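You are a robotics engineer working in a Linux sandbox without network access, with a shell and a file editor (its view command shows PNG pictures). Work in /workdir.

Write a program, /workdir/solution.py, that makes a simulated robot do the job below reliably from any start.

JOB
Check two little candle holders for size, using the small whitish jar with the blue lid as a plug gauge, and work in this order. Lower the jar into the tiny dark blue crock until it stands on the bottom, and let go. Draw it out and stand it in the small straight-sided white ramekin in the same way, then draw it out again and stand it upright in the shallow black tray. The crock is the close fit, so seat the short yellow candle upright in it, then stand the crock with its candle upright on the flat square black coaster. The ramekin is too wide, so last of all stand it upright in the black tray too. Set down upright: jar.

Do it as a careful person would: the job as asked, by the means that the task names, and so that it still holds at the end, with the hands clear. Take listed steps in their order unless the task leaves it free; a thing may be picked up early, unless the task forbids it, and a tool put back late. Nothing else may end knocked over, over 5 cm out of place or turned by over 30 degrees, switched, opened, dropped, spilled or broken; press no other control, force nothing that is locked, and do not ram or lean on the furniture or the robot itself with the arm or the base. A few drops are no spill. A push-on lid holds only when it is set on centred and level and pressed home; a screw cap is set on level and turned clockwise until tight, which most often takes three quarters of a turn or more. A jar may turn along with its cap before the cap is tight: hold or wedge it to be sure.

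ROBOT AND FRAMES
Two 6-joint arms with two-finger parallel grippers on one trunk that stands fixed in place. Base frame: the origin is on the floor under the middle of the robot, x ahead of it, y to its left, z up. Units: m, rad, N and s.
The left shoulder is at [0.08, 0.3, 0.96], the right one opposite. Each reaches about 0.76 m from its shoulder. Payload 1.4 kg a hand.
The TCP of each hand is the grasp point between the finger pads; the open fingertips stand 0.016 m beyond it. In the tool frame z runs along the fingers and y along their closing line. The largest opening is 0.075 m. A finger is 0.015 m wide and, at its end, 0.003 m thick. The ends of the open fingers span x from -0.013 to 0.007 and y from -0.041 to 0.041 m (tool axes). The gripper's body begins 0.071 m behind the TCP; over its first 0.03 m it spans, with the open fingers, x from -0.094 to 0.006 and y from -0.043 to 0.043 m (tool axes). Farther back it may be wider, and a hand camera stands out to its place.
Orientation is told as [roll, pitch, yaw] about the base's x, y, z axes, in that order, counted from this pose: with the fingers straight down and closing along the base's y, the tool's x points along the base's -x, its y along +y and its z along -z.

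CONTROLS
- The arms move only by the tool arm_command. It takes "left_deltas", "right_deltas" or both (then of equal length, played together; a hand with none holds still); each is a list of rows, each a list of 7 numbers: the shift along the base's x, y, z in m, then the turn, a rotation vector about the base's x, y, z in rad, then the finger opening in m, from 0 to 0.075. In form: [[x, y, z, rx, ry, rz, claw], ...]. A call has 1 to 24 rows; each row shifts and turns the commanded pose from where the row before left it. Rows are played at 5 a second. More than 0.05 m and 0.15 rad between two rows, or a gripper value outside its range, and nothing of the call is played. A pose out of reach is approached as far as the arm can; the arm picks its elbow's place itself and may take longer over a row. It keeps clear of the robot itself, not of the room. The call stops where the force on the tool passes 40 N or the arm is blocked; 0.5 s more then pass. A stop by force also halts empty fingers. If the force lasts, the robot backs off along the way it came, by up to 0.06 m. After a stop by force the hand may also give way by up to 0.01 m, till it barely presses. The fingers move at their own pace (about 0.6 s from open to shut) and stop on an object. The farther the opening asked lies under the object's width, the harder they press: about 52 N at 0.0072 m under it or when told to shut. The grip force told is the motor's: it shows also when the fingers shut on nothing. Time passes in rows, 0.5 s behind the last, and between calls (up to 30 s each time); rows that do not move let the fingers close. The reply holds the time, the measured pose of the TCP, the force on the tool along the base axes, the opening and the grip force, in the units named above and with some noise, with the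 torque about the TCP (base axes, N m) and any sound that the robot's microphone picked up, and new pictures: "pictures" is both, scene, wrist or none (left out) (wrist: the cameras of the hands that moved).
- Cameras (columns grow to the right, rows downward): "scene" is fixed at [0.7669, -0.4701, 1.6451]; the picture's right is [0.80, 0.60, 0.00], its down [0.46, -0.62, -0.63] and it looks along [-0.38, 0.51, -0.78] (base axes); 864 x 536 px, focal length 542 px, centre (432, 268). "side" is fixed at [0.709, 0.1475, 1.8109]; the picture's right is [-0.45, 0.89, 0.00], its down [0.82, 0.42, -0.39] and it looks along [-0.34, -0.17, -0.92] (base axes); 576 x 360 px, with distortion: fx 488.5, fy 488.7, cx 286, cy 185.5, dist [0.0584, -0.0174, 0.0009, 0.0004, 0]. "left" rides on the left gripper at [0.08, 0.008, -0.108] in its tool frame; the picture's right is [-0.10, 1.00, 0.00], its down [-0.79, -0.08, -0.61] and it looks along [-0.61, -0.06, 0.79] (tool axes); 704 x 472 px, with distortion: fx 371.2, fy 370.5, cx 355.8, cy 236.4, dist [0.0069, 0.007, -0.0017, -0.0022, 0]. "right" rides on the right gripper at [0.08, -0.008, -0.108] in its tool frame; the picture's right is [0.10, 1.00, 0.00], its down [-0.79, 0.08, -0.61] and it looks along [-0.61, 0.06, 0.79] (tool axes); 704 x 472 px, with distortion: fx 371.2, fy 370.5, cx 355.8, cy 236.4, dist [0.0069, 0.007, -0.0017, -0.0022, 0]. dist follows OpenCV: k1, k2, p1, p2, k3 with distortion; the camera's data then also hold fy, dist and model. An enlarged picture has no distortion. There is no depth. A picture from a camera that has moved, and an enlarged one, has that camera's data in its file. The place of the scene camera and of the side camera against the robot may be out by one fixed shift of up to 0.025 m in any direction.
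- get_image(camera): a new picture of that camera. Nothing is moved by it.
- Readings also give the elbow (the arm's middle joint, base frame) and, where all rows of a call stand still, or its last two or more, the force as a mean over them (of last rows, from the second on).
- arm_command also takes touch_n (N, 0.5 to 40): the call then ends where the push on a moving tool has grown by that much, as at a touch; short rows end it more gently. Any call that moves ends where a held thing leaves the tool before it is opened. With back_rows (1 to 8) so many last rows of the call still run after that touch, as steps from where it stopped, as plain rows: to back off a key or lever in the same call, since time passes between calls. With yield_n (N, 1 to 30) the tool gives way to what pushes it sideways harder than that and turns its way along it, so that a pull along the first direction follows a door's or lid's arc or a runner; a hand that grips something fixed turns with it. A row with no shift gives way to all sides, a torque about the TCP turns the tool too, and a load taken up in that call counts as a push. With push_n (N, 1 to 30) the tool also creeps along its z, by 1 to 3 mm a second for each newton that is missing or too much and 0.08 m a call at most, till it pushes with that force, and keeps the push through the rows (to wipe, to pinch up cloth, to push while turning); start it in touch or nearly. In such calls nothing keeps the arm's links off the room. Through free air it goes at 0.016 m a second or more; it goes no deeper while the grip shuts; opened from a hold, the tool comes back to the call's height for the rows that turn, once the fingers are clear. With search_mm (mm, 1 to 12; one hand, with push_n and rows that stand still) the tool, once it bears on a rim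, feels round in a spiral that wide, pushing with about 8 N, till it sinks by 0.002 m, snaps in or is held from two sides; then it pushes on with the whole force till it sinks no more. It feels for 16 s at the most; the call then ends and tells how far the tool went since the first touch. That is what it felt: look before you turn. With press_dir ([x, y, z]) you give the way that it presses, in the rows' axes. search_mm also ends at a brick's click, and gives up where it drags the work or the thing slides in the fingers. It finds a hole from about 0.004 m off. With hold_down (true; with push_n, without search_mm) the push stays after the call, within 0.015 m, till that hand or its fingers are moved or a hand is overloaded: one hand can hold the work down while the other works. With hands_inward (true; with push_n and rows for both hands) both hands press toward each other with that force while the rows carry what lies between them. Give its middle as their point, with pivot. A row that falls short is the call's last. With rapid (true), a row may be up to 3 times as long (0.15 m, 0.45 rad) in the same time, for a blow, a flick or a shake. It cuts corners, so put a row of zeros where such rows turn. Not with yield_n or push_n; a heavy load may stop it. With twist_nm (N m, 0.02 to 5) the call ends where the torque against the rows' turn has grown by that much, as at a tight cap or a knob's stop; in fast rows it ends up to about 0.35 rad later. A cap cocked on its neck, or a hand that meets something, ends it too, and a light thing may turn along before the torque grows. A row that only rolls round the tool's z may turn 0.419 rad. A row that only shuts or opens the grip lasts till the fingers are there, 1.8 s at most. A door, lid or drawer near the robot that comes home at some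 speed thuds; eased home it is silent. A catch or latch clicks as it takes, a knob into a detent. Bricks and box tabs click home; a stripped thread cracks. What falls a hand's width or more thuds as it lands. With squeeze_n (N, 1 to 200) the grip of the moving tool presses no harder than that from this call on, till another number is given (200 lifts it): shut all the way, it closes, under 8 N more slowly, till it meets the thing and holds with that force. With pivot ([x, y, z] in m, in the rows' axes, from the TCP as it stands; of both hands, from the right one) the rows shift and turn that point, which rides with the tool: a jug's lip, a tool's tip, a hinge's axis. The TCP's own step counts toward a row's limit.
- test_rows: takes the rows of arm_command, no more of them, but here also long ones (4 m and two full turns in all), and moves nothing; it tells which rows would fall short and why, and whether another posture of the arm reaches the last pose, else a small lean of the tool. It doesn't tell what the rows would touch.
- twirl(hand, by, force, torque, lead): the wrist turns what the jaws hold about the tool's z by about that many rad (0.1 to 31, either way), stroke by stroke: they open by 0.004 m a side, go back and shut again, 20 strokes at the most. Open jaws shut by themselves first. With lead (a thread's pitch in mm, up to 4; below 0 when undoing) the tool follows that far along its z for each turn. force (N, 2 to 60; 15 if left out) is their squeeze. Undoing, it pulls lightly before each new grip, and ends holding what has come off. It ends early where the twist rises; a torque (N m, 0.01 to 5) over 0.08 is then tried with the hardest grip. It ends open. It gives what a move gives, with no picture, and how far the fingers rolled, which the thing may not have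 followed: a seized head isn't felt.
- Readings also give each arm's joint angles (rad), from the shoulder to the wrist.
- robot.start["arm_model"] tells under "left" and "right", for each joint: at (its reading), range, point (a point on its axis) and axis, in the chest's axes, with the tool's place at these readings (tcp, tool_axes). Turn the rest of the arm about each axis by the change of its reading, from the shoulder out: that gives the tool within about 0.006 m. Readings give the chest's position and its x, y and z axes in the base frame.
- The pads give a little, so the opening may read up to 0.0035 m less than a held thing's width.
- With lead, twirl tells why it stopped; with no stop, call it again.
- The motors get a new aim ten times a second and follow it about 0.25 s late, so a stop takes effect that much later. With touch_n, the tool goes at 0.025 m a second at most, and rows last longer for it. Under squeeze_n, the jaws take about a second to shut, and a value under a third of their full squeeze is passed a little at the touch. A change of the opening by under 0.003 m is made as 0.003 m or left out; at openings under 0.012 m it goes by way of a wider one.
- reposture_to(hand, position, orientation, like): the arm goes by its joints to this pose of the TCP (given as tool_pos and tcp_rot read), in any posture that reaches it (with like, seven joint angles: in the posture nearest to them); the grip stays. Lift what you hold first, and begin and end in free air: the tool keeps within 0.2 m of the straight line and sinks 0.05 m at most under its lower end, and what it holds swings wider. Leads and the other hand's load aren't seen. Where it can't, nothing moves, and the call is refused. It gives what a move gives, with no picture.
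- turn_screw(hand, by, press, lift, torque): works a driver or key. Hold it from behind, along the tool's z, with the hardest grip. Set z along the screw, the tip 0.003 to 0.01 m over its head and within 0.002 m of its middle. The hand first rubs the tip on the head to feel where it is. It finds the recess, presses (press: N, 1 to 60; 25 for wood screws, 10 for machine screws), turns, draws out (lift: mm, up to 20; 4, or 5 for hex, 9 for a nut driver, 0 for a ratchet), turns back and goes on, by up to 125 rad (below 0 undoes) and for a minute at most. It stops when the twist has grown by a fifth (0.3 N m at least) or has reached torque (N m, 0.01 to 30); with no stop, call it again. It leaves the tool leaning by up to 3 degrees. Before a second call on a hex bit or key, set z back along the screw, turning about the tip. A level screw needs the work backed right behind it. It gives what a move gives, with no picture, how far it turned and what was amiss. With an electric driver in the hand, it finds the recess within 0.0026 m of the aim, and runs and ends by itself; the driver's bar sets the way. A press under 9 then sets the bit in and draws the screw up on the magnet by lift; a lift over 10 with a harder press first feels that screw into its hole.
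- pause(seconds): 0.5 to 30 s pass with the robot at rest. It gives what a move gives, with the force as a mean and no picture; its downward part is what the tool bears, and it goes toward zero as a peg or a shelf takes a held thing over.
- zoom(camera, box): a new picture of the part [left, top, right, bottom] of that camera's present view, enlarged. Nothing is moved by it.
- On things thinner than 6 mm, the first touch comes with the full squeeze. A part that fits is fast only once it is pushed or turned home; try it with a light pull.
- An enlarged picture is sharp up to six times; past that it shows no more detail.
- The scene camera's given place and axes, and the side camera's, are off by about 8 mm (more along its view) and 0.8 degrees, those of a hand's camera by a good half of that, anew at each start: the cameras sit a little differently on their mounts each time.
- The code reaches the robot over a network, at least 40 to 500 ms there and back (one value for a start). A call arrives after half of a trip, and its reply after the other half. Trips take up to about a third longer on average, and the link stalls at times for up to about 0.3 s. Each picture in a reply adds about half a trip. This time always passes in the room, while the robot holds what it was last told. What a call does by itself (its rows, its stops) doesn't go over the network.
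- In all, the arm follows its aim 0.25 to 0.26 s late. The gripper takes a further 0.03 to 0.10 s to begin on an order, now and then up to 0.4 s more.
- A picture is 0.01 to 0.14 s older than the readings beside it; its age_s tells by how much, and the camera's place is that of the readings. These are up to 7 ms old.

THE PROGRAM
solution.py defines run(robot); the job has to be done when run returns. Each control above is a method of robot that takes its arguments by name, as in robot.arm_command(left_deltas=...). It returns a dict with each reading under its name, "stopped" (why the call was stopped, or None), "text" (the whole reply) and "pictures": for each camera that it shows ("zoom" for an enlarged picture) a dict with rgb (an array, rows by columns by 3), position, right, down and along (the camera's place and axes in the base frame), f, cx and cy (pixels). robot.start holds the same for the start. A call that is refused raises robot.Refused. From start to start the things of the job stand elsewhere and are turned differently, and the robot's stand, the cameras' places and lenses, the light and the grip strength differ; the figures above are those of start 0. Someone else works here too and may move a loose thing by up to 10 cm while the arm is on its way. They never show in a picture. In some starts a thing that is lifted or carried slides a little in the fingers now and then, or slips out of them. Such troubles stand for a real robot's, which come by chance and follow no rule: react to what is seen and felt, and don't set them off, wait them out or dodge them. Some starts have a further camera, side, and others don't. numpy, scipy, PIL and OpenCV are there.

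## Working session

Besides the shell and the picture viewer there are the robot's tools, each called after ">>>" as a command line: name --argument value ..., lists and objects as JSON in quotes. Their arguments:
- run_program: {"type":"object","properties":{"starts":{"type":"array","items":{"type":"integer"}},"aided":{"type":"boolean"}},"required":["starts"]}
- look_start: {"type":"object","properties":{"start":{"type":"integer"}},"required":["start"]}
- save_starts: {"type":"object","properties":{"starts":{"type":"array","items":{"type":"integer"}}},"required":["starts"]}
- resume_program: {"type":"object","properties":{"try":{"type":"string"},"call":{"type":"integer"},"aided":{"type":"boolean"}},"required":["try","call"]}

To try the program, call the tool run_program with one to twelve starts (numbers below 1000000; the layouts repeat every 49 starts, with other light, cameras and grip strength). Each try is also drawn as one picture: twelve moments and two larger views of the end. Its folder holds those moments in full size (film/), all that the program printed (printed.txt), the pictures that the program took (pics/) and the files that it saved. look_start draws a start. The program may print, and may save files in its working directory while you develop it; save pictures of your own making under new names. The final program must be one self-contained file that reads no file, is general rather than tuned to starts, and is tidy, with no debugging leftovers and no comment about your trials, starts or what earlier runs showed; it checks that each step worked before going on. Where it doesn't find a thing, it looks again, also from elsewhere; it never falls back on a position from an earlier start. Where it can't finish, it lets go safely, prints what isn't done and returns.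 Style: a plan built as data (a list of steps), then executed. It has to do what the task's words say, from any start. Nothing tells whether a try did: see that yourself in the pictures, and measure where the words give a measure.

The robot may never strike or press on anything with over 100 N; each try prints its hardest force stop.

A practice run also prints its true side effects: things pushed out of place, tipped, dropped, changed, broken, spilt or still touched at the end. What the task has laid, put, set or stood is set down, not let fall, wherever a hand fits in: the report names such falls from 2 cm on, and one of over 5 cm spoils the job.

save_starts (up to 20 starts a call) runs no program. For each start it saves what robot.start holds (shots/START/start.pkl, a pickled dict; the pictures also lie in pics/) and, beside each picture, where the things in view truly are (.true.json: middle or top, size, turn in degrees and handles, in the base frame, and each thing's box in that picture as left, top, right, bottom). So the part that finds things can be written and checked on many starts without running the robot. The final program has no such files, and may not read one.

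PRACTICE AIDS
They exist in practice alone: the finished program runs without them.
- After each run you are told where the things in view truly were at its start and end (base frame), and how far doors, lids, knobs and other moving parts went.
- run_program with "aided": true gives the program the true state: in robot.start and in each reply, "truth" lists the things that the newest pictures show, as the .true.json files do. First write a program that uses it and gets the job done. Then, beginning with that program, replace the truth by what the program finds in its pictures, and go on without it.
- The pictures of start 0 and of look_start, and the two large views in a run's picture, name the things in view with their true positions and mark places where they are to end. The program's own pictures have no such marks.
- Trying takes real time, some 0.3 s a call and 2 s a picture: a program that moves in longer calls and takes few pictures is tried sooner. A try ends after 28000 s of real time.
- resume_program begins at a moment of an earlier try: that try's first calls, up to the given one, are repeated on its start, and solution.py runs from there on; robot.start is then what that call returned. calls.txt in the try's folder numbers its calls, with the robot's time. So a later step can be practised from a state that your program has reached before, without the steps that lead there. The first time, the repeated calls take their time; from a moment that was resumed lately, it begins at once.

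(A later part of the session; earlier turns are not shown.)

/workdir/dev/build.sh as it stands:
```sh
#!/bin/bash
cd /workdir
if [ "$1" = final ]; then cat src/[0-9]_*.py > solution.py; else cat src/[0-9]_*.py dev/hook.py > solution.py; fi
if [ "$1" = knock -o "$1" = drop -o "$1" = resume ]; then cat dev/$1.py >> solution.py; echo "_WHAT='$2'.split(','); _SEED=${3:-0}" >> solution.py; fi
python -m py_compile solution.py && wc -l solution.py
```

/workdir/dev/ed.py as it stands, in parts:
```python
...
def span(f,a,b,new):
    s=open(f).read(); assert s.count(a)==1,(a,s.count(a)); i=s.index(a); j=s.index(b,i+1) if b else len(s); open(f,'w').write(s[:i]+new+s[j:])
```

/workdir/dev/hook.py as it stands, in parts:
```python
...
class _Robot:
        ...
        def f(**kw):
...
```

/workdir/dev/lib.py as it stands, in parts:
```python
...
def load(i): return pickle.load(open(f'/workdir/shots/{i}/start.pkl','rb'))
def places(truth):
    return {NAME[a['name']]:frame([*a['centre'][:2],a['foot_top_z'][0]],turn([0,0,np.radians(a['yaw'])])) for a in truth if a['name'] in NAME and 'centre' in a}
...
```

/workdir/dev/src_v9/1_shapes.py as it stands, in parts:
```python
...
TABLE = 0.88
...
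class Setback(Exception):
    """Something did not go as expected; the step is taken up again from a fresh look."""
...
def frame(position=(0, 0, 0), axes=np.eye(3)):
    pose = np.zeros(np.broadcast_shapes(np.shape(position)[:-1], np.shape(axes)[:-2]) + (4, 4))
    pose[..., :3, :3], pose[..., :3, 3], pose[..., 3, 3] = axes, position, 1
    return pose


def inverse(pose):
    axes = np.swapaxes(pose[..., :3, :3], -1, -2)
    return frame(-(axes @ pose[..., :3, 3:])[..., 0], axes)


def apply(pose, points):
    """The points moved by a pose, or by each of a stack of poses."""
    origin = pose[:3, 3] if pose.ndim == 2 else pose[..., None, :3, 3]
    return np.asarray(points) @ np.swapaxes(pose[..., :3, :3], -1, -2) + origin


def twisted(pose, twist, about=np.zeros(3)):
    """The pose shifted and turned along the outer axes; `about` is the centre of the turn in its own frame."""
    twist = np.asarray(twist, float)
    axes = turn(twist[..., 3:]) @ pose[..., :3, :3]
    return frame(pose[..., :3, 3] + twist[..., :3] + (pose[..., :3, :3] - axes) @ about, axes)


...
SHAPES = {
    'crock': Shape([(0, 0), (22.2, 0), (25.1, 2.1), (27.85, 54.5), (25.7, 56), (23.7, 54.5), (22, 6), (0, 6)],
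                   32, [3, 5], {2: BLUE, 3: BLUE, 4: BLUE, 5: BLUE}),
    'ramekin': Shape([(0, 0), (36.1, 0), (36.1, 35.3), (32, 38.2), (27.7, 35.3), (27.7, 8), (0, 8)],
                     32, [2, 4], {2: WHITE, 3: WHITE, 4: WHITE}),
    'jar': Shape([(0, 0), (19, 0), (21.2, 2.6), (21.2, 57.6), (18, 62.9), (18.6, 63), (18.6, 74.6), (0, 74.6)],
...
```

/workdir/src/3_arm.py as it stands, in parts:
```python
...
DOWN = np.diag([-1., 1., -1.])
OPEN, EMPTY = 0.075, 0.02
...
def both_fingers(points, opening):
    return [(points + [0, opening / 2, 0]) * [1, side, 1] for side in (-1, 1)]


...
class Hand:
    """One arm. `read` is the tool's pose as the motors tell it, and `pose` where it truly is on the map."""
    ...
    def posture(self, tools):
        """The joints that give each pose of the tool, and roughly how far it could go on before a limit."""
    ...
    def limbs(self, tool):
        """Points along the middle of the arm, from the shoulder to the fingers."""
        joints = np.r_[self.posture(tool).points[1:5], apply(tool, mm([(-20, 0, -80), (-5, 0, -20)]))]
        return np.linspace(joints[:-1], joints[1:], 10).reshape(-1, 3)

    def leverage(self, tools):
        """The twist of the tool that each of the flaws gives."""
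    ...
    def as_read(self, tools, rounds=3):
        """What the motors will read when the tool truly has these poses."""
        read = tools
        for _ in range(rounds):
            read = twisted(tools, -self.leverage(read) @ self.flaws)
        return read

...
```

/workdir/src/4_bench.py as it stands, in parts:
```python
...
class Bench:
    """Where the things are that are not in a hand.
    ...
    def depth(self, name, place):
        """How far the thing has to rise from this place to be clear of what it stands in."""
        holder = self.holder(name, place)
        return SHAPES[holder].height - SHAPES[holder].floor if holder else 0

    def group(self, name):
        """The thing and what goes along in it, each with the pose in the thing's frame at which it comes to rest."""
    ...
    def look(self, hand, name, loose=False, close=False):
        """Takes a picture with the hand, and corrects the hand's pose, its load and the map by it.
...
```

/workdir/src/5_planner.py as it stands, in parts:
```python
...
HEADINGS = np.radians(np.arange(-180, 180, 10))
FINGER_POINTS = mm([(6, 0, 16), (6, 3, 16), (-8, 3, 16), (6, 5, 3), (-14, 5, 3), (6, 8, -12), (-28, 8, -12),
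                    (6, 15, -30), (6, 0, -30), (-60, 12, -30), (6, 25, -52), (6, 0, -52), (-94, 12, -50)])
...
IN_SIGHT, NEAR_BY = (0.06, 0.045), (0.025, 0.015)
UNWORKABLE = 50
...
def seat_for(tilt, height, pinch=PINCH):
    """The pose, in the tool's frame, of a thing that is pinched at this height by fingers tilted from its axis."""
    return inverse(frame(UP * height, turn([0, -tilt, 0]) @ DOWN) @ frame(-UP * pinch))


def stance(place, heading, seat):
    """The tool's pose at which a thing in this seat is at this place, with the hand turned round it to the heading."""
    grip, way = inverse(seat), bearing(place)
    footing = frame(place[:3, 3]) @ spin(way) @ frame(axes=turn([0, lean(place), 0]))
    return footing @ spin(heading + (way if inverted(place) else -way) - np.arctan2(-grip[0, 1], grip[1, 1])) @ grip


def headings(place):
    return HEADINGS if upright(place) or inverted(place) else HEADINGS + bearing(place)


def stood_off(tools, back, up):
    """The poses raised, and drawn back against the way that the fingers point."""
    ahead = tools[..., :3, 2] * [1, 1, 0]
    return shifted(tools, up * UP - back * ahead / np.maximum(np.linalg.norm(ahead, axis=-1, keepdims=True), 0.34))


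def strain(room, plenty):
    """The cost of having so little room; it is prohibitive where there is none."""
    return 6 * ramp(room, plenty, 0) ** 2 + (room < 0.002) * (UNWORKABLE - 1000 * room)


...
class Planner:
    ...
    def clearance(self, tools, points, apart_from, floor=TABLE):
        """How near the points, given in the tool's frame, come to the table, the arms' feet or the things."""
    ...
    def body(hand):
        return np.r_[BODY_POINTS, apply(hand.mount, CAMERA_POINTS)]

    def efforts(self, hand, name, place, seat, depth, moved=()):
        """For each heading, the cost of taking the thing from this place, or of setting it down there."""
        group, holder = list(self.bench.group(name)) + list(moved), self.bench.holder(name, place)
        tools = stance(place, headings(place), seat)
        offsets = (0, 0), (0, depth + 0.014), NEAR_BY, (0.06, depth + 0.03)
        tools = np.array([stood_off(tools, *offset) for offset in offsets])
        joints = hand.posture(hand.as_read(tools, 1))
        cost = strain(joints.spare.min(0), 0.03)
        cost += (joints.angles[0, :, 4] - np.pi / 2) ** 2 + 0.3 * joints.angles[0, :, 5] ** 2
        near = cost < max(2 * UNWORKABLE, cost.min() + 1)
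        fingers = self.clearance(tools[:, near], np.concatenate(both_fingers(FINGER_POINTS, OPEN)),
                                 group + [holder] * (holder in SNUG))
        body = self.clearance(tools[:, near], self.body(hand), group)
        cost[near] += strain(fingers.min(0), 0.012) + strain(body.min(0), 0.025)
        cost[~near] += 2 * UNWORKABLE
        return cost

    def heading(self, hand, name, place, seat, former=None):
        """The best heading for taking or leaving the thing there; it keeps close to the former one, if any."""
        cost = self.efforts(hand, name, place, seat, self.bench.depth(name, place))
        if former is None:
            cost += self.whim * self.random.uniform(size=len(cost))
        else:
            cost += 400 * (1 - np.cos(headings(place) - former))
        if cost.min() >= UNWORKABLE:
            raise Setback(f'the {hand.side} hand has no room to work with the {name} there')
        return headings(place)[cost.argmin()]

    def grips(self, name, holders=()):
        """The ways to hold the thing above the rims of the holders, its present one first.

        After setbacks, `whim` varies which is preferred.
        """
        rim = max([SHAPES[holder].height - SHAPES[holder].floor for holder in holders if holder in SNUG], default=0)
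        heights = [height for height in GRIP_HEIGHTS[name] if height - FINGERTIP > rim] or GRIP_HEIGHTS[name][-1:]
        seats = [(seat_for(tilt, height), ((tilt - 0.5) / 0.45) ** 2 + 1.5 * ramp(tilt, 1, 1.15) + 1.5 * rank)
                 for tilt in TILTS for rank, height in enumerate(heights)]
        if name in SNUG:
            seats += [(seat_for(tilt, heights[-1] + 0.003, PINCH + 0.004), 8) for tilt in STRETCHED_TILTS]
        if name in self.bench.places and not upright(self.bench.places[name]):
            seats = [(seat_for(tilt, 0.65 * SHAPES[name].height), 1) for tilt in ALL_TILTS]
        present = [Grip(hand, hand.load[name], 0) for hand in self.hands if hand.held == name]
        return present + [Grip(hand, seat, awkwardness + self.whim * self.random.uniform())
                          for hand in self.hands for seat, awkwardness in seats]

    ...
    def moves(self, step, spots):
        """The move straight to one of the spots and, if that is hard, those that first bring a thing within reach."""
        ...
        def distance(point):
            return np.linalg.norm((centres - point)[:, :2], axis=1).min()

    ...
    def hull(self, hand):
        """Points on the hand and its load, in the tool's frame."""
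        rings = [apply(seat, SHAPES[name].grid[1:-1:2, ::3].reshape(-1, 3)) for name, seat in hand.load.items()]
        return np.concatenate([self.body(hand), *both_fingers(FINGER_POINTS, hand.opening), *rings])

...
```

View /tmp/m99.png

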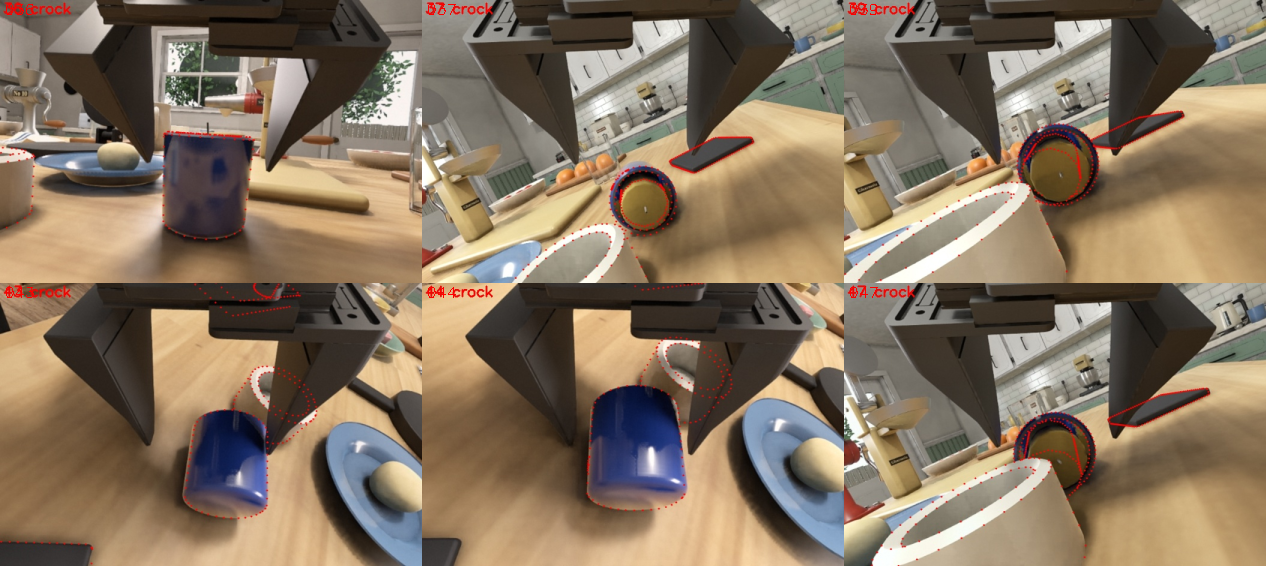

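```bash
cd /workdir/dev && cat lib.py; ls; cat > nr.py <<'EOF'
from lib import *
import types,sys
def restore_look(run,n,do=True):
    b,h,pic,name,k,truth=pickle.load(open('%s/looks/%03d.pkl'%(run,n),'rb'))
    start=pickle.load(open(run+'/moves.pkl','rb'))
    rb=types.SimpleNamespace(start=start); H=[Hand(rb,s) for s in ('left','right')]; B=Bench(rb,H); B.__dict__.update(pickle.loads(b))
    st=pickle.loads(h); hand=[x for x in H if x.side==st['side']][0]; hand.__dict__.update(st)
    rb.get_image=lambda camera:{'pictures':{camera:pic}}
    if do: B.look(hand,name,**k)
    return B,H,hand
def parts(pl,hand,name,seat):
    place=pl.bench.places[name]; depth=pl.bench.depth(name,place); group=list(pl.bench.group(name))
    tools=stance(place,headings(place),seat)
    tools=np.array([stood_off(tools,*o) for o in ((0,0),(0,depth+0.014),NEAR_BY,(0.06,depth+0.03))])
    j=hand.posture(hand.as_read(tools,1)); f=pl.clearance(tools,np.concatenate(both_fingers(FINGER_POINTS,OPEN)),group); b=pl.clearance(tools,pl.body(hand),group)
    c=pl.efforts(hand,name,place,seat,depth)
    for k in np.argsort(c)[:3]: print('   head %.0f cost %.1f spare'%(np.degrees(HEADINGS[k]),c[k]),np.round(j.spare[:,k]*1000),'fing',np.round(f[:,k]*1000),'body',np.round(b[:,k]*1000))
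if __name__=='__main__':
    run='/workdir/runs/037_start99'
    for n,tilt in ((37,-40),(39,-40),(47,-40),(58,-50),(59,-50),(60,-60)):
        for do in (False,True):
            B,H,hand=restore_look(run,n,do); pl=Planner(B,H); print(n,do,hand.side,np.round(B.places['crock'][:3,3]*1000),np.round(B.places['crock'][:3,2],2))
            parts(pl,hand,'crock',seat_for(np.radians(tilt),0.65*SHAPES['crock'].height))
EOF
OMP_NUM_THREADS=1 python nr.py
```

```text
import glob, pickle, json, numpy as np
exec(''.join(open(f).read() for f in sorted(glob.glob('/workdir/src/[0-9]_*.py'))))
NAME={'miniature jar':'jar','miniature blue crock':'crock','ramekin':'ramekin','votive candle':'candle','slate coaster':'coaster','black drip tray':'tray'}
def load(i): return pickle.load(open(f'/workdir/shots/{i}/start.pkl','rb'))
def places(truth):
    return {NAME[a['name']]:frame([*a['centre'][:2],a['foot_top_z'][0]],turn([0,0,np.radians(a['yaw'])])) for a in truth if a['name'] in NAME and 'centre' in a}
def start_truth(i):
    P={}
    for f in glob.glob(f'/workdir/shots/{i}/pics/*.true.json'): P.update(places(json.load(open(f))['things']))
    return P
def draw(view,rgb,items):
    im=rgb[...,::-1].copy(); im[view.blocked>0]=im[view.blocked>0]//2+np.uint8([0,40,0])
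    for k in range(len(items)):
        for u in outline(view,items,k,150)[1]:
            if np.abs(u).max()<3000: cv2.circle(im,tuple(np.round(u*16).astype(int)),12,(0,0,255),-1,cv2.LINE_AA,4)
    return im
__pycache__
a.png
b.png
build.sh
calib.py
calib2.py
cams.pkl
crops.py
d1.py
drop.py
dw.py
dz.py
ed.py
ex.py
fing.pkl
fing.py
fl.py
fl2.py
fp.py
fq.py
grips.py
holds.py
hook.py
kin.py
knock.py
le.py
lib.py
lm.py
m0.png
m12.png
m16.png
m20.png
m24.png
m28.png
m32.png
m36.png
m4.png
m8.png
mo.py
mont.py
mv.py
o0.txt
o1.txt
probe.py
prof.pkl
prof.py
qual.py
qual2.py
ramfit.py
reach.py
relook.py
replay.py
resume.py
rid.py
rs.sh
sb.sh
shapes.py
src_v1
src_v2
src_v3
src_v4
src_v5
src_v6
src_v7
src_v8
src_v9
st.py
t1.py
t2.py
t3.py
t4.py
t5.py
t6.py
t7.py
t8.py
t9.py
tl.py
tp.py
tr.py
true.pkl
ts.py
tz.py
tz.sh
vis.py
vz.py
wick.py
zc.pkl
zc.py
37 False left [ 607. -160.  908.] [-0.39  0.92 -0.  ]
   head 160 cost 6.7 spare [ 9.  5. 28. 55.] fing [ 4. 18. 19. 24.] body [23. 33. 38. 52.]
   head 150 cost 57.9 spare [26. 23. 46. 75.] fing [-1. 13. 14. 29.] body [23. 35. 38. 53.]
   head 140 cost 62.4 spare [43. 40. 63. 93.] fing [-6.  8.  9. 24.] body [21. 35. 36. 51.]
37 True left [ 611. -155.  900.] [-0.48  0.87  0.13]
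   head 140 cost 66.7 spare [19. 16. 39. 67.] fing [-9.  5.  6. 21.] body [26. 40. 41. 56.]
   head 130 cost 70.3 spare [34. 32. 54. 82.] fing [-13.   1.   2.  17.] body [14. 28. 29. 44.]
   head 170 cost 89.1 spare [-28. -32. -10.  16.] fing [ 7. 21. 12. 13.] body [39. 46. 54. 68.]
39 False left [ 606. -160.  906.] [-0.37  0.93  0.01]
   head 160 cost 7.2 spare [ 9.  6. 28. 55.] fing [ 3. 17. 18. 23.] body [24. 33. 39. 52.]
   head 150 cost 58.7 spare [27. 24. 47. 76.] fing [-2. 12. 13. 28.] body [24. 35. 39. 54.]
   head 140 cost 63.3 spare [44. 41. 65. 94.] fing [-7.  7.  8. 23.] body [21. 35. 36. 51.]
39 True left [ 606. -161.  905.] [-0.38  0.92  0.04]
   head 160 cost 56.9 spare [ 5.  2. 24. 51.] fing [ 3. 17. 18. 22.] body [27. 34. 42. 56.]
   head 150 cost 59.6 spare [23. 20. 43. 71.] fing [-3. 11. 12. 27.] body [27. 36. 42. 57.]
   head 140 cost 63.8 spare [40. 37. 61. 90.] fing [-8.  6.  7. 22.] body [22. 36. 37. 52.]
47 False left [ 625. -147.  907.] [-0.46  0.89  0.01]
   head 160 cost 8.2 spare [ 6.  3. 25. 53.] fing [ 3. 17. 17. 22.] body [24. 37. 39. 51.]
   head 150 cost 59.2 spare [22. 18. 42. 71.] fing [-2. 12. 13. 28.] body [24. 38. 39. 54.]
   head 140 cost 63.2 spare [37. 34. 58. 87.] fing [-7.  7.  8. 23.] body [21. 35. 36. 51.]
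47 True left [ 626. -147.  905.] [-0.47  0.88  0.03]
   head 150 cost 60.7 spare [17. 13. 37. 66.] fing [-3. 11. 12. 27.] body [27. 40. 42. 57.]
   head 160 cost 61.9 spare [ 1. -2. 21. 48.] fing [ 3. 17. 16. 22.] body [27. 38. 42. 55.]
   head 140 cost 63.8 spare [32. 29. 52. 82.] fing [-8.  6.  7. 22.] body [22. 36. 37. 52.]
58 False right [ 627. -147.  906.] [-0.46  0.89 -0.  ]
   head 160 cost 8.9 spare [11.  7. 12. 13.] fing [ 2. 16. 16. 21.] body [41. 49. 56. 71.]
   head 150 cost 60.6 spare [42. 42. 37. 29.] fing [-3. 11. 12. 27.] body [35. 49. 50. 65.]
   head 140 cost 65.3 spare [41. 41. 37. 30.] fing [-8.  6.  7. 22.] body [27. 41. 42. 57.]
58 True right [ 626. -147.  906.] [-0.45  0.89  0.02]
   head 150 cost 59.7 spare [42. 40. 37. 29.] fing [-3. 11. 12. 27.] body [39. 53. 54. 69.]
   head 160 cost 60.9 spare [ 4. -0.  6.  7.] fing [ 3. 17. 16. 22.] body [44. 52. 59. 74.]
   head 140 cost 64.4 spare [41. 41. 37. 30.] fing [-7.  7.  8. 23.] body [29. 43. 44. 59.]
59 False right [ 625. -147.  908.] [-0.46  0.89  0.  ]
   head 160 cost 8.4 spare [ 9.  4. 10. 11.] fing [ 4. 18. 16. 23.] body [43. 52. 58. 73.]
   head 150 cost 58.9 spare [44. 44. 39. 31.] fing [-2. 12. 13. 28.] body [37. 51. 52. 67.]
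   head 140 cost 63.6 spare [43. 43. 39. 32.] fing [-6.  8.  9. 24.] body [29. 43. 44. 59.]
59 True right [ 626. -147.  906.] [-0.45  0.89  0.02]
   head 150 cost 59.6 spare [41. 40. 37. 29.] fing [-2. 12. 13. 28.] body [39. 53. 54. 69.]
   head 160 cost 60.7 spare [ 4. -0.  6.  7.] fing [ 3. 17. 16. 22.] body [44. 52. 59. 74.]
   head 140 cost 64.3 spare [41. 41. 37. 30.] fing [-7.  7.  8. 23.] body [29. 43. 44. 59.]
60 False right [ 625. -147.  908.] [-0.46  0.89  0.  ]
   head 160 cost 8.3 spare [ 9.  4. 15. 23.] fing [ 4. 18. 16. 23.] body [55. 66. 71. 92.]
   head 150 cost 58.6 spare [49. 46. 46. 40.] fing [-2. 12. 13. 28.] body [49. 63. 64. 79.]
   head 140 cost 63.3 spare [48. 48. 46. 41.] fing [-6.  8.  9. 24.] body [35. 49. 50. 65.]
60 True right [ 628. -149.  906.] [-0.46  0.89  0.01]
   head 160 cost 59.4 spare [ 6.  1. 12. 21.] fing [ 2. 16. 17. 22.] body [55. 65. 70. 91.]
   head 150 cost 60.0 spare [48. 43. 46. 40.] fing [-3. 11. 12. 27.] body [48. 62. 63. 78.]
   head 140 cost 64.7 spare [48. 48. 45. 41.] fing [-8.  6.  7. 22.] body [34. 48. 49. 64.]
```

```bash
cd /workdir && cat > /tmp/e.py <<'EOF'
import sys
sys.path.insert(0,'/workdir/dev'); from ed import *
sub(P,"def efforts(self, hand, name, place, seat, depth, moved=()):","def efforts(self, hand, name, place, seat, depth, moved=(), slack=0):")
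sub(P,"cost = strain(joints.spare.min(0), 0.03)\n","cost = strain(joints.spare.min(0) + slack, 0.03)\n")
sub(P,"strain(fingers.min(0), 0.012) + strain(body.min(0), 0.025)","strain(fingers.min(0) + slack, 0.012) + strain(body.min(0) + slack, 0.025)")
span(P,'''        """The best heading for taking or leaving the thing there;''','    def grips(self','''        """The best heading for taking or leaving the thing there; it keeps close to the former one, if any.

        The move has been chosen by now, so it may go on with a little less room than a plan asks for.
        """
        choices = headings(place)
        bias = self.whim * self.random.uniform(size=len(choices))
        if former is not None:
            bias = 400 * (1 - np.cos(choices - former))
        for slack in 0, 0.003:
            cost = self.efforts(hand, name, place, seat, self.bench.depth(name, place), slack=slack) + bias
            if cost.min() < UNWORKABLE:
                return choices[cost.argmin()]
        raise Setback(f'the {hand.side} hand has no room to work with the {name} there')

''')
EOF
python /tmp/e.py && dev/build.sh resume 037_start99,26,4; sed -n '280,286p' runs/037_start99/calls.txt | cut -c1-150
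```

```text
1836 solution.py
280 642.3 s arm_command
281 648.1 s arm_command
282 652.0 s arm_command
283 652.2 s get_image
284 656.0 s zoom
285 663.3 s zoom
286 665.9 s zoom
```

>>> resume_program --try "037_start99" --call 282 --aided true

```text
start 99: the program ran to its end; ended at 1054 s after 169 calls; force stops 0; side effects: none; picture: runs/038_start99/film.png
truly, at the start (base frame, m): miniature jar middle [0.511, -0.046, 0.917], turned 179.0 degrees; blue pot top [0.674, -0.159, 0.886], turned 1.0 degrees; ramekin top [0.623, -0.029, 0.888], turned -147.0 degrees; black drip tray middle [0.488, 0.249, 0.892], turned 71.0 degrees; votive candle middle [0.471, -0.115, 0.905], turned 148.0 degrees; miniature blue crock middle [0.674, -0.159, 0.908], turned 1.0 degrees; slate coaster middle [0.55, -0.266, 0.884], turned 28.0 degrees; ramekin middle [0.623, -0.029, 0.897], turned -147.0 degrees; canning table middle drawer middle [0.606, 0.35, 0.743], slid to 0.0 (shut 0.0, open 0.36); canning table right drawer middle [0.606, -0.243, 0.743], slid to 0.0 (shut 0.0, open 0.36); half-frozen pork cube middle [0.737, 0.403, 0.898], turned 150.0 degrees
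truly, at the end (base frame, m): miniature jar middle [0.515, 0.289, 0.921], turned -134.0 degrees; blue pot top [0.466, 0.079, 0.886], turned -67.0 degrees; ramekin top [0.562, -0.012, 0.888], turned -121.0 degrees; black drip tray middle [0.488, 0.249, 0.892], turned 71.0 degrees; votive candle middle [0.466, 0.079, 0.911], turned 87.0 degrees; miniature blue crock middle [0.466, 0.079, 0.908], turned -67.0 degrees; slate coaster middle [0.55, -0.266, 0.884], turned 28.0 degrees; ramekin middle [0.562, -0.012, 0.897], turned -121.0 degrees
truly, parts that move: canning table middle drawer slides from 0 (shut) to 360 (open) mm: 0 at the start, 0 to 0 on the way, 0 at the end; canning table right drawer slides from 0 (shut) to 360 (open) mm: 0 at the start, 0 to 0 on the way, 0 at the end; tortilla press lever turns from 0 (shut) to 100 (open) degrees: -0 at the start, -0 to -0 on the way, -0 at the end; citrus press lever turns from 0 (shut) to 85 (open) degrees: 0 at the start, 0 to 0 on the way, 0 at the end
Setback: the left hand has no room to work with the crock there.
recovered
```

```bash
cd /workdir && grep -v '^  c' runs/038_start99/dbg.txt | cut -c1-200 | grep -v '^W'
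```

```text
HUNT c5 crock 0.89 [612 -122 908] [-0.46 0.89 0.00] true [626 -118 907] 89
HUNT c6 candle 0.07 [503 -108 901] [-0.47 0.88 -0.02] true [622 -110 904] 91
MOVE left crock > None [425 25 880] tilt -40 effort 10.7 
L1 c10 l None: ram 0.94/0.8 tra 0.75/0.1 coa 1.00/0.5 cro 0.79/1.0 can 0.90/0.6 | jump[-8.7 -0.4 -3.7][5.2 -1.1 -3.3] 1.7s 
MOVE right crock > None [500 -175 880] tilt -40 effort 11.2 
L2 c16 r None: ram 0.91/0.7 tra 0.82/0.2 coa 0.89/0.9 cro 0.87/0.9 can 0.98/0.3 | jump[-14.2 -7.9 1.7][-2.7 0.1 1.2] 1.8s 
MOVE right ramekin > None [475 -50 880] tilt 50 effort 1.4 
L3 c19 r ramekin: ram 0.91/1.0 cro 0.65/0.9 can 0.77/0.6 | jump[-1.6 1.6 -3.1][-0.2 -0.0 0.2] 0.4s 
L4 c22 r ramekin: ram 0.82/1.0 tra 0.00/0.0 cro 0.67/0.8 can 0.71/0.6 | jump[0.2 2.1 -0.1][-0.0 -0.1 0.1] 0.4s 
L5 c25 r ramekin: ram 0.82/0.8 cro 0.57/0.6 can 0.56/0.5 | jump[-0.5 -0.2 -0.1][-0.1 0.2 0.1] 0.3s 
L6 c33 r None: ram 0.90/0.7 tra 0.92/0.6 jar 0.93/1.0 cro 0.44/0.7 can 0.82/0.5 | jump[0.9 0.6 0.1][-0.4 -0.2 -0.1] slip[0.0 -0.2 -1.1] lean1.2 0.5s 
L7 c39 r None: ram 0.76/0.8 tra 0.95/0.6 jar 0.96/0.8 cro 0.53/0.8 can 0.75/0.5 | jump[0.7 0.3 0.8][-0.0 0.0 0.4] slip[0.1 0.1 0.1] lean0.3 1.2s 
L8 c43 r None: ram 0.76/0.7 tra 0.92/0.5 jar 0.93/0.8 cro 0.55/0.8 can 0.79/0.5 | jump[-0.1 -0.4 -0.1][-0.1 0.1 0.1] slip[0.1 0.0 -0.1] lean0.3 1.2s 
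L9 c51 r ramekin: tra 0.95/0.8 jar 0.92/1.0 cro 0.66/0.8 can 0.75/0.5 ram 0.86/1.0 | jump[-0.8 -0.9 -1.0][-0.1 0.0 -0.1] z-0.5 lean0.1 0.5s 
MOVE left crock > None [425 25 880] tilt -30 effort 10.9 
L10 c57 l crock: coa 0.97/1.0 cro 0.87/0.9 can 0.77/1.0 ram 0.95/0.5 | jump[-0.0 -1.8 -1.6][1.0 -0.5 -0.4] z26.0 lean87.7 0.5s 
L11 c61 l crock: coa 0.97/0.8 cro 0.78/0.9 can 0.75/1.0 | jump[1.8 -0.2 -1.7][-0.1 0.1 0.1] z26.2 lean89.0 0.4s 
L12 c65 l crock: coa 1.00/0.9 cro 0.47/0.9 can 0.85/0.8 | jump[0.1 0.4 -0.5][-0.0 -0.1 0.3] z26.2 lean89.5 0.4s 
SETBACK c65 the left hand has no room to work with the crock there
HUNT c71 crock 0.89 [612 -122 908] [-0.46 0.89 0.01] true [626 -118 907] 89
HUNT c73 candle 0.22 [758 -171 905] [-0.00 -0.00 -1.00] true [622 -110 904] 91
MOVE right crock > None [425 50 880] tilt -50 effort 23.4 LYING
L13 c77 r crock: coa 0.97/0.7 cro 0.69/1.0 can 0.49/0.7 ram 0.99/0.3 | jump[-1.0 0.3 -0.3][-0.3 -0.6 -0.2] z26.7 lean88.8 0.4s 
L14 c83 r crock: coa 0.96/0.5 cro 0.71/0.9 can 0.55/0.7 ram 0.90/0.4 | jump[0.2 0.1 -0.7][0.0 -0.1 0.2] z27.1 lean89.5 0.4s 
L15 c88 r crock: coa 1.00/0.5 cro 0.92/0.7 can 0.58/0.7 ram 0.83/0.4 | jump[0.1 -0.5 0.4][0.0 -0.1 0.1] z26.8 lean89.3 0.4s 
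L16 c102 r None: cro 0.83/0.8 can 0.32/1.0 tra 0.59/0.6 jar 0.82/0.5 ram 0.88/1.0 | jump[-1.4 0.0 0.2][-0.7 -0.1 0.0] slip[-2.3 0.2 0.1] lean88.2 1.8s 
L17 c108 r None: cro 0.79/0.8 can 0.35/1.0 tra 0.63/0.6 jar 0.88/0.4 ram 0.92/1.0 | jump[-0.2 0.3 -0.4][-0.2 0.1 0.0] slip[-0.1 0.1 -0.1] lean88.4 1.7s 
L18 c113 r None: cro 0.78/0.7 can 0.38/1.0 tra 0.73/0.6 jar 0.81/0.4 ram 0.92/1.0 | jump[-0.6 0.8 -0.2][-0.1 0.0 0.1] slip[0.1 0.1 -0.1] lean90.4 1.8s 
L19 c121 r crock: tra 0.59/0.8 jar 0.77/0.2 ram 0.90/1.0 cro 0.68/1.0 can 0.16/0.5 | jump[1.5 -0.8 0.1][-0.2 -0.1 -0.2] z26.9 lean88.8 0.6s 
MOVE left crock > None [450 75 880] tilt 50 effort 2.3 
L20 c127 l crock: tra 0.58/0.3 ram 0.82/0.2 cro 0.80/0.9 can 0.53/0.5 | jump[1.6 -3.2 1.4][-0.0 -0.1 -0.1] z27.0 lean88.1 0.4s 
L21 c131 l crock: tra 0.39/0.3 ram 0.92/0.3 cro 0.85/0.8 can 0.74/0.3 | jump[0.9 -2.6 -0.2][0.4 -0.2 -0.2] z26.4 lean88.4 0.4s 
L22 c134 l crock: tra 0.42/0.3 ram 0.94/0.4 cro 0.87/1.0 can 0.90/0.3 | jump[1.2 -0.9 0.6][-0.0 -0.0 -0.1] z26.0 lean89.7 0.4s 
L23 c148 l None: cro 0.60/0.7 can 0.82/0.2 tra 0.47/0.4 coa 1.00/1.0 ram 0.00/0.0 | jump[-1.7 0.8 -3.1][0.3 -0.1 -0.8] slip[-2.4 -0.4 1.9] lean5.8 1.4s 
L24 c151 l None: cro 0.74/0.7 can 0.54/0.2 tra 0.45/0.3 coa 1.00/1.0 ram 0.00/0.0 | jump[0.2 -0.5 -0.1][0.1 -0.1 0.1] slip[1.2 0.1 -3.7] lean2.3 1.3s 
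L25 c156 l None: cro 0.75/0.8 can 0.57/0.2 tra 0.44/0.3 coa 1.00/1.0 ram 0.64/0.1 | jump[0.7 -0.3 -0.5][-0.0 0.1 -0.1] slip[-0.7 0.2 1.0] lean0.8 1.3s 
L26 c164 l crock: tra 0.68/0.3 coa 1.00/1.0 ram 0.88/0.4 cro 0.89/0.9 can 0.80/0.5 | jump[-0.2 0.5 -0.0][-0.1 -0.0 -0.0] z-0.1 lean0.7 0.6s 
HUNT c168 crock 0.93 [451 74 908] [0.01 0.01 1.00] true [466 79 908] 0
HUNT c169 candle 0.93 [451 75 911] [0.00 -0.00 1.00] true [466 79 911] 0
RECOVERED
```

View /workdir/runs/038_start99/film.png

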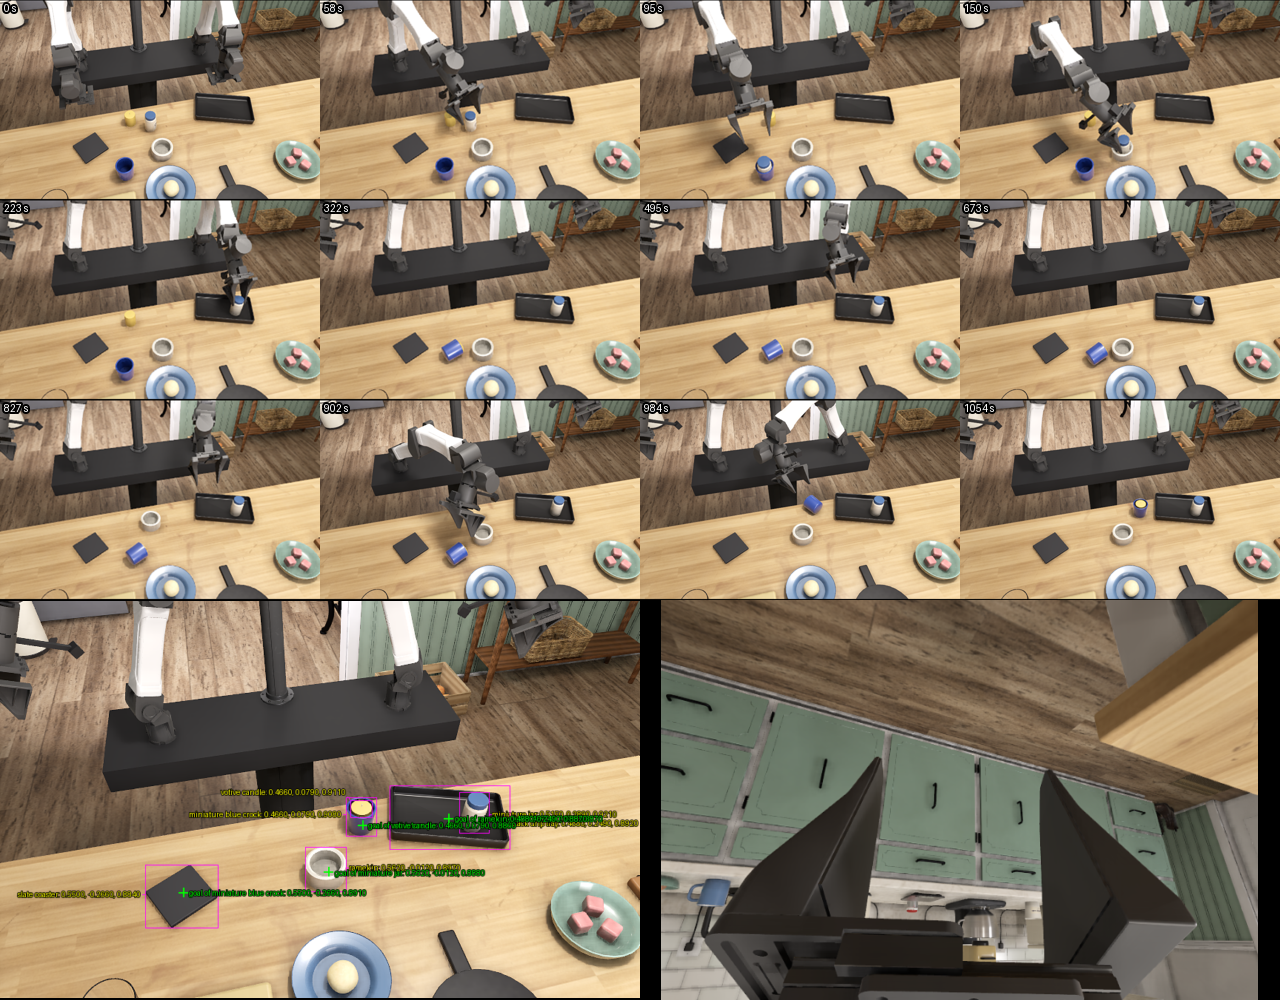

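```bash
cd /workdir && awk '/^L8 /,/^L13 /' runs/038_start99/dbg.txt | cut -c1-210
```

```text
L8 c43 r None: ram 0.76/0.7 tra 0.92/0.5 jar 0.93/0.8 cro 0.55/0.8 can 0.79/0.5 | jump[-0.1 -0.4 -0.1][-0.1 0.1 0.1] slip[0.1 0.0 -0.1] lean0.3 1.2s 
  c44 t796 r n2 d[-0.4 0.1 -6.9] got[2.8 1.3 -2.6] F[-4 -3 0] o69.9 g31 
  c45 t798 r n2 d[0.0 0.0 -6.0] got[0.7 1.1 -4.6] F[1 -0 2] o69.9 g31 
  c46 t799 r n2 d[0.0 0.0 -6.0] got[0.7 0.4 -4.5] F[0 0 2] o69.9 g31 
  c47 t800 r n2 d[0.0 0.0 -6.0] got[2.8 1.0 0.3] F[1 1 4] o69.9 g31 
  c48 t801 r n1 d[0.0 0.0 4.0] got[-0.2 0.3 0.1] F[0 -1 2] o69.9 g31 
  c49 t802 r n4 d[0.0 0.0 0.0] got[-0.6 0.0 -0.8] F[0 0 2] o75.0 g0 
  c50 t805 r n7 d[-51.6 -29.7 45.6] got[-50.4 -29.5 39.2] F[6 3 0] o75.0 g0 
L9 c51 r ramekin: tra 0.95/0.8 jar 0.92/1.0 cro 0.66/0.8 can 0.75/0.5 ram 0.86/1.0 | jump[-0.8 -0.9 -1.0][-0.1 0.0 -0.1] z-0.5 lean0.1 0.5s 
MOVE left crock > None [425 25 880] tilt -30 effort 10.9 
  c52 t818 r n24 d[-142.3 -338.6 74.1] got[-146.8 -337.2 73.3] F[-1 3 -4] o75.0 g0 
  c53 t821 r n12 d[-133.3 -119.7 35.0] got[-130.4 -120.5 35.4] F[0 2 -5] o75.0 g0 
  c54 t827 l n24 d[277.1 -359.2 -45.4] got[272.5 -357.4 -48.3] F[-6 3 -4] o74.7 g0 
  c55 t831 l n16 d[139.8 -235.0 -47.8] got[141.5 -235.2 -40.2] F[-10 4 -1] o74.7 g0 
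W7 c56 unseen ['ramekin'] moved [] maperr tra[-14 -9] coa[-12 -7] jar[-12 -3] cro[-14 -3] can[-13 -5] ram[-10 -4] crock axis[-0.41 0.91 0.04] truetilt 89 candle axis[-0.54 0.84 -0.01] truetilt 91
L10 c57 l crock: coa 0.97/1.0 cro 0.87/0.9 can 0.77/1.0 ram 0.95/0.5 | jump[-0.0 -1.8 -1.6][1.0 -0.5 -0.4] z26.0 lean87.7 0.5s 
  c58 t834 l n4 d[19.6 -24.2 -27.2] got[21.4 -22.4 -25.2] F[0 0 1] o74.7 g0 
  c59 t835 l n1 d[2.5 -7.4 -8.2] got[1.5 -8.2 -10.8] F[-8 5 -2] o74.7 g0 
  c60 t836 l n1 d[1.0 0.8 2.6] got[0.7 0.7 0.9] F[-0 -0 -1] o74.7 g0 
L11 c61 l crock: coa 0.97/0.8 cro 0.78/0.9 can 0.75/1.0 | jump[1.8 -0.2 -1.7][-0.1 0.1 0.1] z26.2 lean89.0 0.4s 
  c62 t838 l n2 d[9.3 -15.2 -8.6] got[7.5 -13.5 -7.3] F[-7 5 -0] o74.7 g0 
  c63 t839 l n1 d[6.1 -8.3 -5.6] got[7.2 -9.9 -4.4] F[-8 6 1] o74.7 g0 
  c64 t840 l n1 d[-1.1 1.5 -1.2] got[0.2 0.6 -0.4] F[-1 1 1] o74.7 g0 
L12 c65 l crock: coa 1.00/0.9 cro 0.47/0.9 can 0.85/0.8 | jump[0.1 0.4 -0.5][-0.0 -0.1 0.3] z26.2 lean89.5 0.4s 
SETBACK c65 the left hand has no room to work with the crock there
  c66 t842 l n4 d[0.0 0.0 0.0] got[0.0 0.0 -0.2] F[-5 5 0] o74.7 g0 
  c67 t844 l n7 d[-38.5 45.8 44.6] got[-39.2 43.5 31.0] F[6 -4 0] o74.7 g0 
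  c68 t850 l n24 d[-215.4 388.9 92.9] got[-211.1 390.6 103.2] F[-1 -1 -2] o74.7 g0 
  c69 t854 l n16 d[-197.7 217.8 13.7] got[-200.1 217.3 9.3] F[1 -1 -1] o74.7 g0 
HUNT c71 crock 0.89 [612 -122 908] [-0.46 0.89 0.01] true [626 -118 907] 89
HUNT c73 candle 0.22 [758 -171 905] [-0.00 -0.00 -1.00] true [622 -110 904] 91
W8 c73 unseen [] moved ['crock[-1 -1]', 'candle[-2 -6]'] maperr tra[-14 -9] coa[-14 -8] jar[-12 -3] cro[-14 -4] can[-13 -9] ram[-11 -4] crock axis[-0.46 0.89 0.01] truetilt 89 candle axis[-0.52 0.85 -0.05] true
MOVE right crock > None [425 50 880] tilt -50 effort 23.4 LYING
  c74 t898 r n24 d[245.9 288.7 -77.9] got[241.5 286.1 -77.0] F[1 -2 -1] o75.0 g0 
  c75 t902 r n18 d[165.7 173.2 -22.2] got[169.7 173.3 -18.2] F[-0 -1 1] o75.0 g0 
W9 c76 unseen [] moved ['ramekin[66 29]'] maperr tra[-14 -9] coa[-14 -8] jar[-12 -3] cro[-14 -4] can[-13 -9] ram[-14 -6] crock axis[-0.46 0.89 0.01] truetilt 89 candle axis[-0.52 0.85 -0.05] truetilt 91
L13 c77 r crock: coa 0.97/0.7 cro 0.69/1.0 can 0.49/0.7 ram 0.99/0.3 | jump[-1.0 0.3 -0.3][-0.3 -0.6 -0.2] z26.7 lean88.8 0.4s 
```

```bash
cd /workdir/dev && cat > /tmp/c.py <<'EOF'
import sys; sys.path.insert(0,'/workdir/dev')
from lib import *
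import types
run='/workdir/runs/038_start99'
f=open(run+'/moves.pkl','rb'); s0=pickle.load(f); M=[]
try:
    while 1: M.append(pickle.load(f))
except EOFError: pass
b,h,pic,name,k,truth=pickle.load(open(run+'/looks/013.pkl','rb'))
start=pickle.load(open('/workdir/runs/037_start99/moves.pkl','rb'))
rb=types.SimpleNamespace(start=start); H=[Hand(rb,s) for s in ('left','right')]; B=Bench(rb,H)
B.__dict__.update(pickle.loads(pickle.load(open(run+'/looks/w009.pkl','rb'))[0]))
hand=H[1]; hand.__dict__.update(pickle.loads(h)); pl=Planner(B,H)
print('ramekin old',B.places['ramekin'][:3,3])
def rd(a): return frame(a['right_tool_pos'],Rotation.from_euler('xyz',a['right_tcp_rot']).as_matrix()@DOWN)
for i,m in enumerate(M):
    if m[0] in (74,75):
        p=rd(M[i-1][4])
        for r in m[2]:
            p=twisted(p,r[:6]); t=twisted(p,hand.leverage(p)@hand.flaws)
            pts=apply(t,pl.hull(hand)); d=SHAPES['ramekin'].distance(apply(inverse(B.places['ramekin']),pts))
            dl=SHAPES['ramekin'].distance(apply(inverse(B.places['ramekin']),hand.limbs(t))).min()
            print(m[0],np.round(t[:3,3]*1000),'hull %.0f'%(d.min()*1000),np.round(pl.hull(hand)[d.argmin()]*1000),'limbs %.0f'%(dl*1000),'low %.0f'%((pts[:,2].min()-TABLE)*1000))
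EOF
OMP_NUM_THREADS=1 python /tmp/c.py | tail -26; ls /workdir/runs/038_start99/film | head -20
```

```text
74 [ 320. -342.  994.] hull 268 [  6.  62. -52.] limbs 315 low 91
74 [ 329. -327.  992.] hull 252 [  6.  62. -52.] limbs 298 low 89
74 [ 339. -312.  990.] hull 236 [  6.  62. -52.] limbs 281 low 87
74 [ 348. -297.  988.] hull 220 [  6.  62. -52.] limbs 263 low 85
74 [ 359. -285.  986.] hull 205 [  6.  52. -30.] limbs 248 low 82
74 [ 371. -273.  984.] hull 190 [ 6. 42.  3.] limbs 232 low 80
74 [ 382. -260.  982.] hull 175 [ 6. 40. 16.] limbs 217 low 78
74 [ 394. -248.  981.] hull 160 [ 6. 40. 16.] limbs 201 low 76
75 [ 400. -238.  978.] hull 147 [ 6. 40. 16.] limbs 189 low 74
75 [ 412. -226.  976.] hull 133 [ 6. 40. 16.] limbs 175 low 72
75 [ 423. -213.  975.] hull 119 [ 6. 40. 16.] limbs 160 low 70
75 [ 435. -201.  973.] hull 105 [ 6. 40. 16.] limbs 146 low 68
75 [ 446. -189.  971.] hull 93 [ 6. 40. 16.] limbs 132 low 66
75 [ 457. -177.  969.] hull 81 [ 6. 40. 16.] limbs 119 low 64
75 [ 469. -165.  967.] hull 72 [ 6. 40. 16.] limbs 106 low 61
75 [ 480. -152.  965.] hull 64 [ 6. 40. 16.] limbs 95 low 59
75 [ 492. -140.  963.] hull 58 [ 6. 40. 16.] limbs 85 low 57
75 [ 503. -128.  961.] hull 54 [ 6. 38. 16.] limbs 76 low 55
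75 [ 514. -116.  959.] hull 53 [ 6. 38. 16.] limbs 70 low 53
75 [ 526. -104.  957.] hull 54 [  6. -38.  16.] limbs 65 low 51
75 [537. -91. 955.] hull 46 [  6. -42.   3.] limbs 62 low 49
75 [548. -79. 954.] hull 41 [  6. -42.   3.] limbs 61 low 47
75 [550. -78. 955.] hull 38 [  6. -42.   3.] limbs 63 low 48
75 [552. -77. 956.] hull 35 [  6. -42.   3.] limbs 64 low 48
75 [553. -76. 957.] hull 32 [  6. -42.   3.] limbs 65 low 49
75 [555. -76. 959.] hull 30 [  6. -42.   3.] limbs 67 low 50
00_0s.png
01_58s.png
02_95s.png
03_150s.png
04_223s.png
05_322s.png
06_495s.png
07_673s.png
08_827s.png
09_902s.png
10_984s.png
11_1054s.png
```

```bash
cd /workdir/dev && sed -i "s#start=pickle.load(open(run+'/moves.pkl','rb'))#start=pickle.load(open((first or run)+'/moves.pkl','rb'))#; s#def restore_look(run,n,do=True)#def restore_look(run,n,do=True,first=None)#" nr.py && cat > /tmp/c.py <<'EOF'
import sys; sys.path.insert(0,'/workdir/dev')
from nr import *
for n in (10,11,12):
  for do in (False,True):
    B,H,hand=restore_look('/workdir/runs/038_start99',n,do,'/workdir/runs/037_start99'); pl=Planner(B,H); print(n,do,hand.side,np.round(B.places['crock'][:3,3]*1000),np.round(B.places['crock'][:3,2],2))
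    parts(pl,hand,'crock',seat_for(np.radians(-30),0.65*SHAPES['crock'].height))
EOF
OMP_NUM_THREADS=1 python /tmp/c.py
```

```text
10 False left [ 623. -146.  905.] [-0.41  0.91  0.04]
   head 160 cost 8.1 spare [28. 25. 47. 74.] fing [ 4. 18.  7. 13.] body [ 3. 17. 15. 30.]
   head 170 cost 57.6 spare [13. 10. 30. 54.] fing [10. 24. 19. 20.] body [ 1. 15. 16. 30.]
   head 150 cost 63.0 spare [43. 40. 63. 92.] fing [-2. 12.  1.  5.] body [ 3. 16.  3. 18.]
10 True left [ 625. -146.  906.] [-0.43  0.9   0.04]
   head 160 cost 7.3 spare [30. 27. 49. 76.] fing [ 4. 18.  9. 14.] body [ 3. 17. 15. 30.]
   head 170 cost 56.1 spare [15. 12. 33. 57.] fing [11. 25. 20. 21.] body [ 2. 16. 17. 30.]
   head 150 cost 62.0 spare [44. 41. 64. 93.] fing [-1. 13.  3.  6.] body [ 4. 17.  4. 19.]
11 False left [ 625. -146.  906.] [-0.43  0.9   0.04]
   head 160 cost 7.3 spare [30. 27. 49. 76.] fing [ 4. 18.  9. 14.] body [ 3. 17. 15. 30.]
   head 170 cost 56.1 spare [15. 12. 33. 57.] fing [11. 25. 20. 21.] body [ 2. 16. 17. 30.]
   head 150 cost 62.0 spare [44. 41. 64. 93.] fing [-1. 13.  3.  6.] body [ 4. 17.  4. 19.]
11 True left [ 626. -146.  906.] [-0.48  0.88  0.02]
   head 170 cost 59.7 spare [22. 19. 41. 66.] fing [10. 24. 19. 20.] body [-3. 11. 12. 27.]
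   head 160 cost 59.9 spare [35. 32. 55. 83.] fing [ 4. 18.  9. 14.] body [-1. 13. 13. 28.]
   head -180 cost 63.2 spare [10.  6. 26. 49.] fing [17. 31. 30. 29.] body [-3. 11. 12. 27.]
12 False left [ 626. -146.  906.] [-0.48  0.88  0.02]
   head 170 cost 59.7 spare [22. 19. 41. 66.] fing [10. 24. 19. 20.] body [-3. 11. 12. 27.]
   head 160 cost 59.9 spare [35. 32. 55. 83.] fing [ 4. 18.  9. 14.] body [-1. 13. 13. 28.]
   head -180 cost 63.2 spare [10.  6. 26. 49.] fing [17. 31. 30. 29.] body [-3. 11. 12. 27.]
12 True left [ 626. -146.  906.] [-0.47  0.88  0.01]
   head 170 cost 61.4 spare [22. 19. 41. 66.] fing [10. 24. 18. 20.] body [-4. 10. 11. 26.]
   head 160 cost 61.8 spare [36. 33. 55. 83.] fing [ 4. 18.  8. 13.] body [-3. 11. 12. 27.]
   head -180 cost 65.0 spare [ 9.  6. 25. 48.] fing [17. 31. 29. 29.] body [-5.  9. 10. 25.]
```

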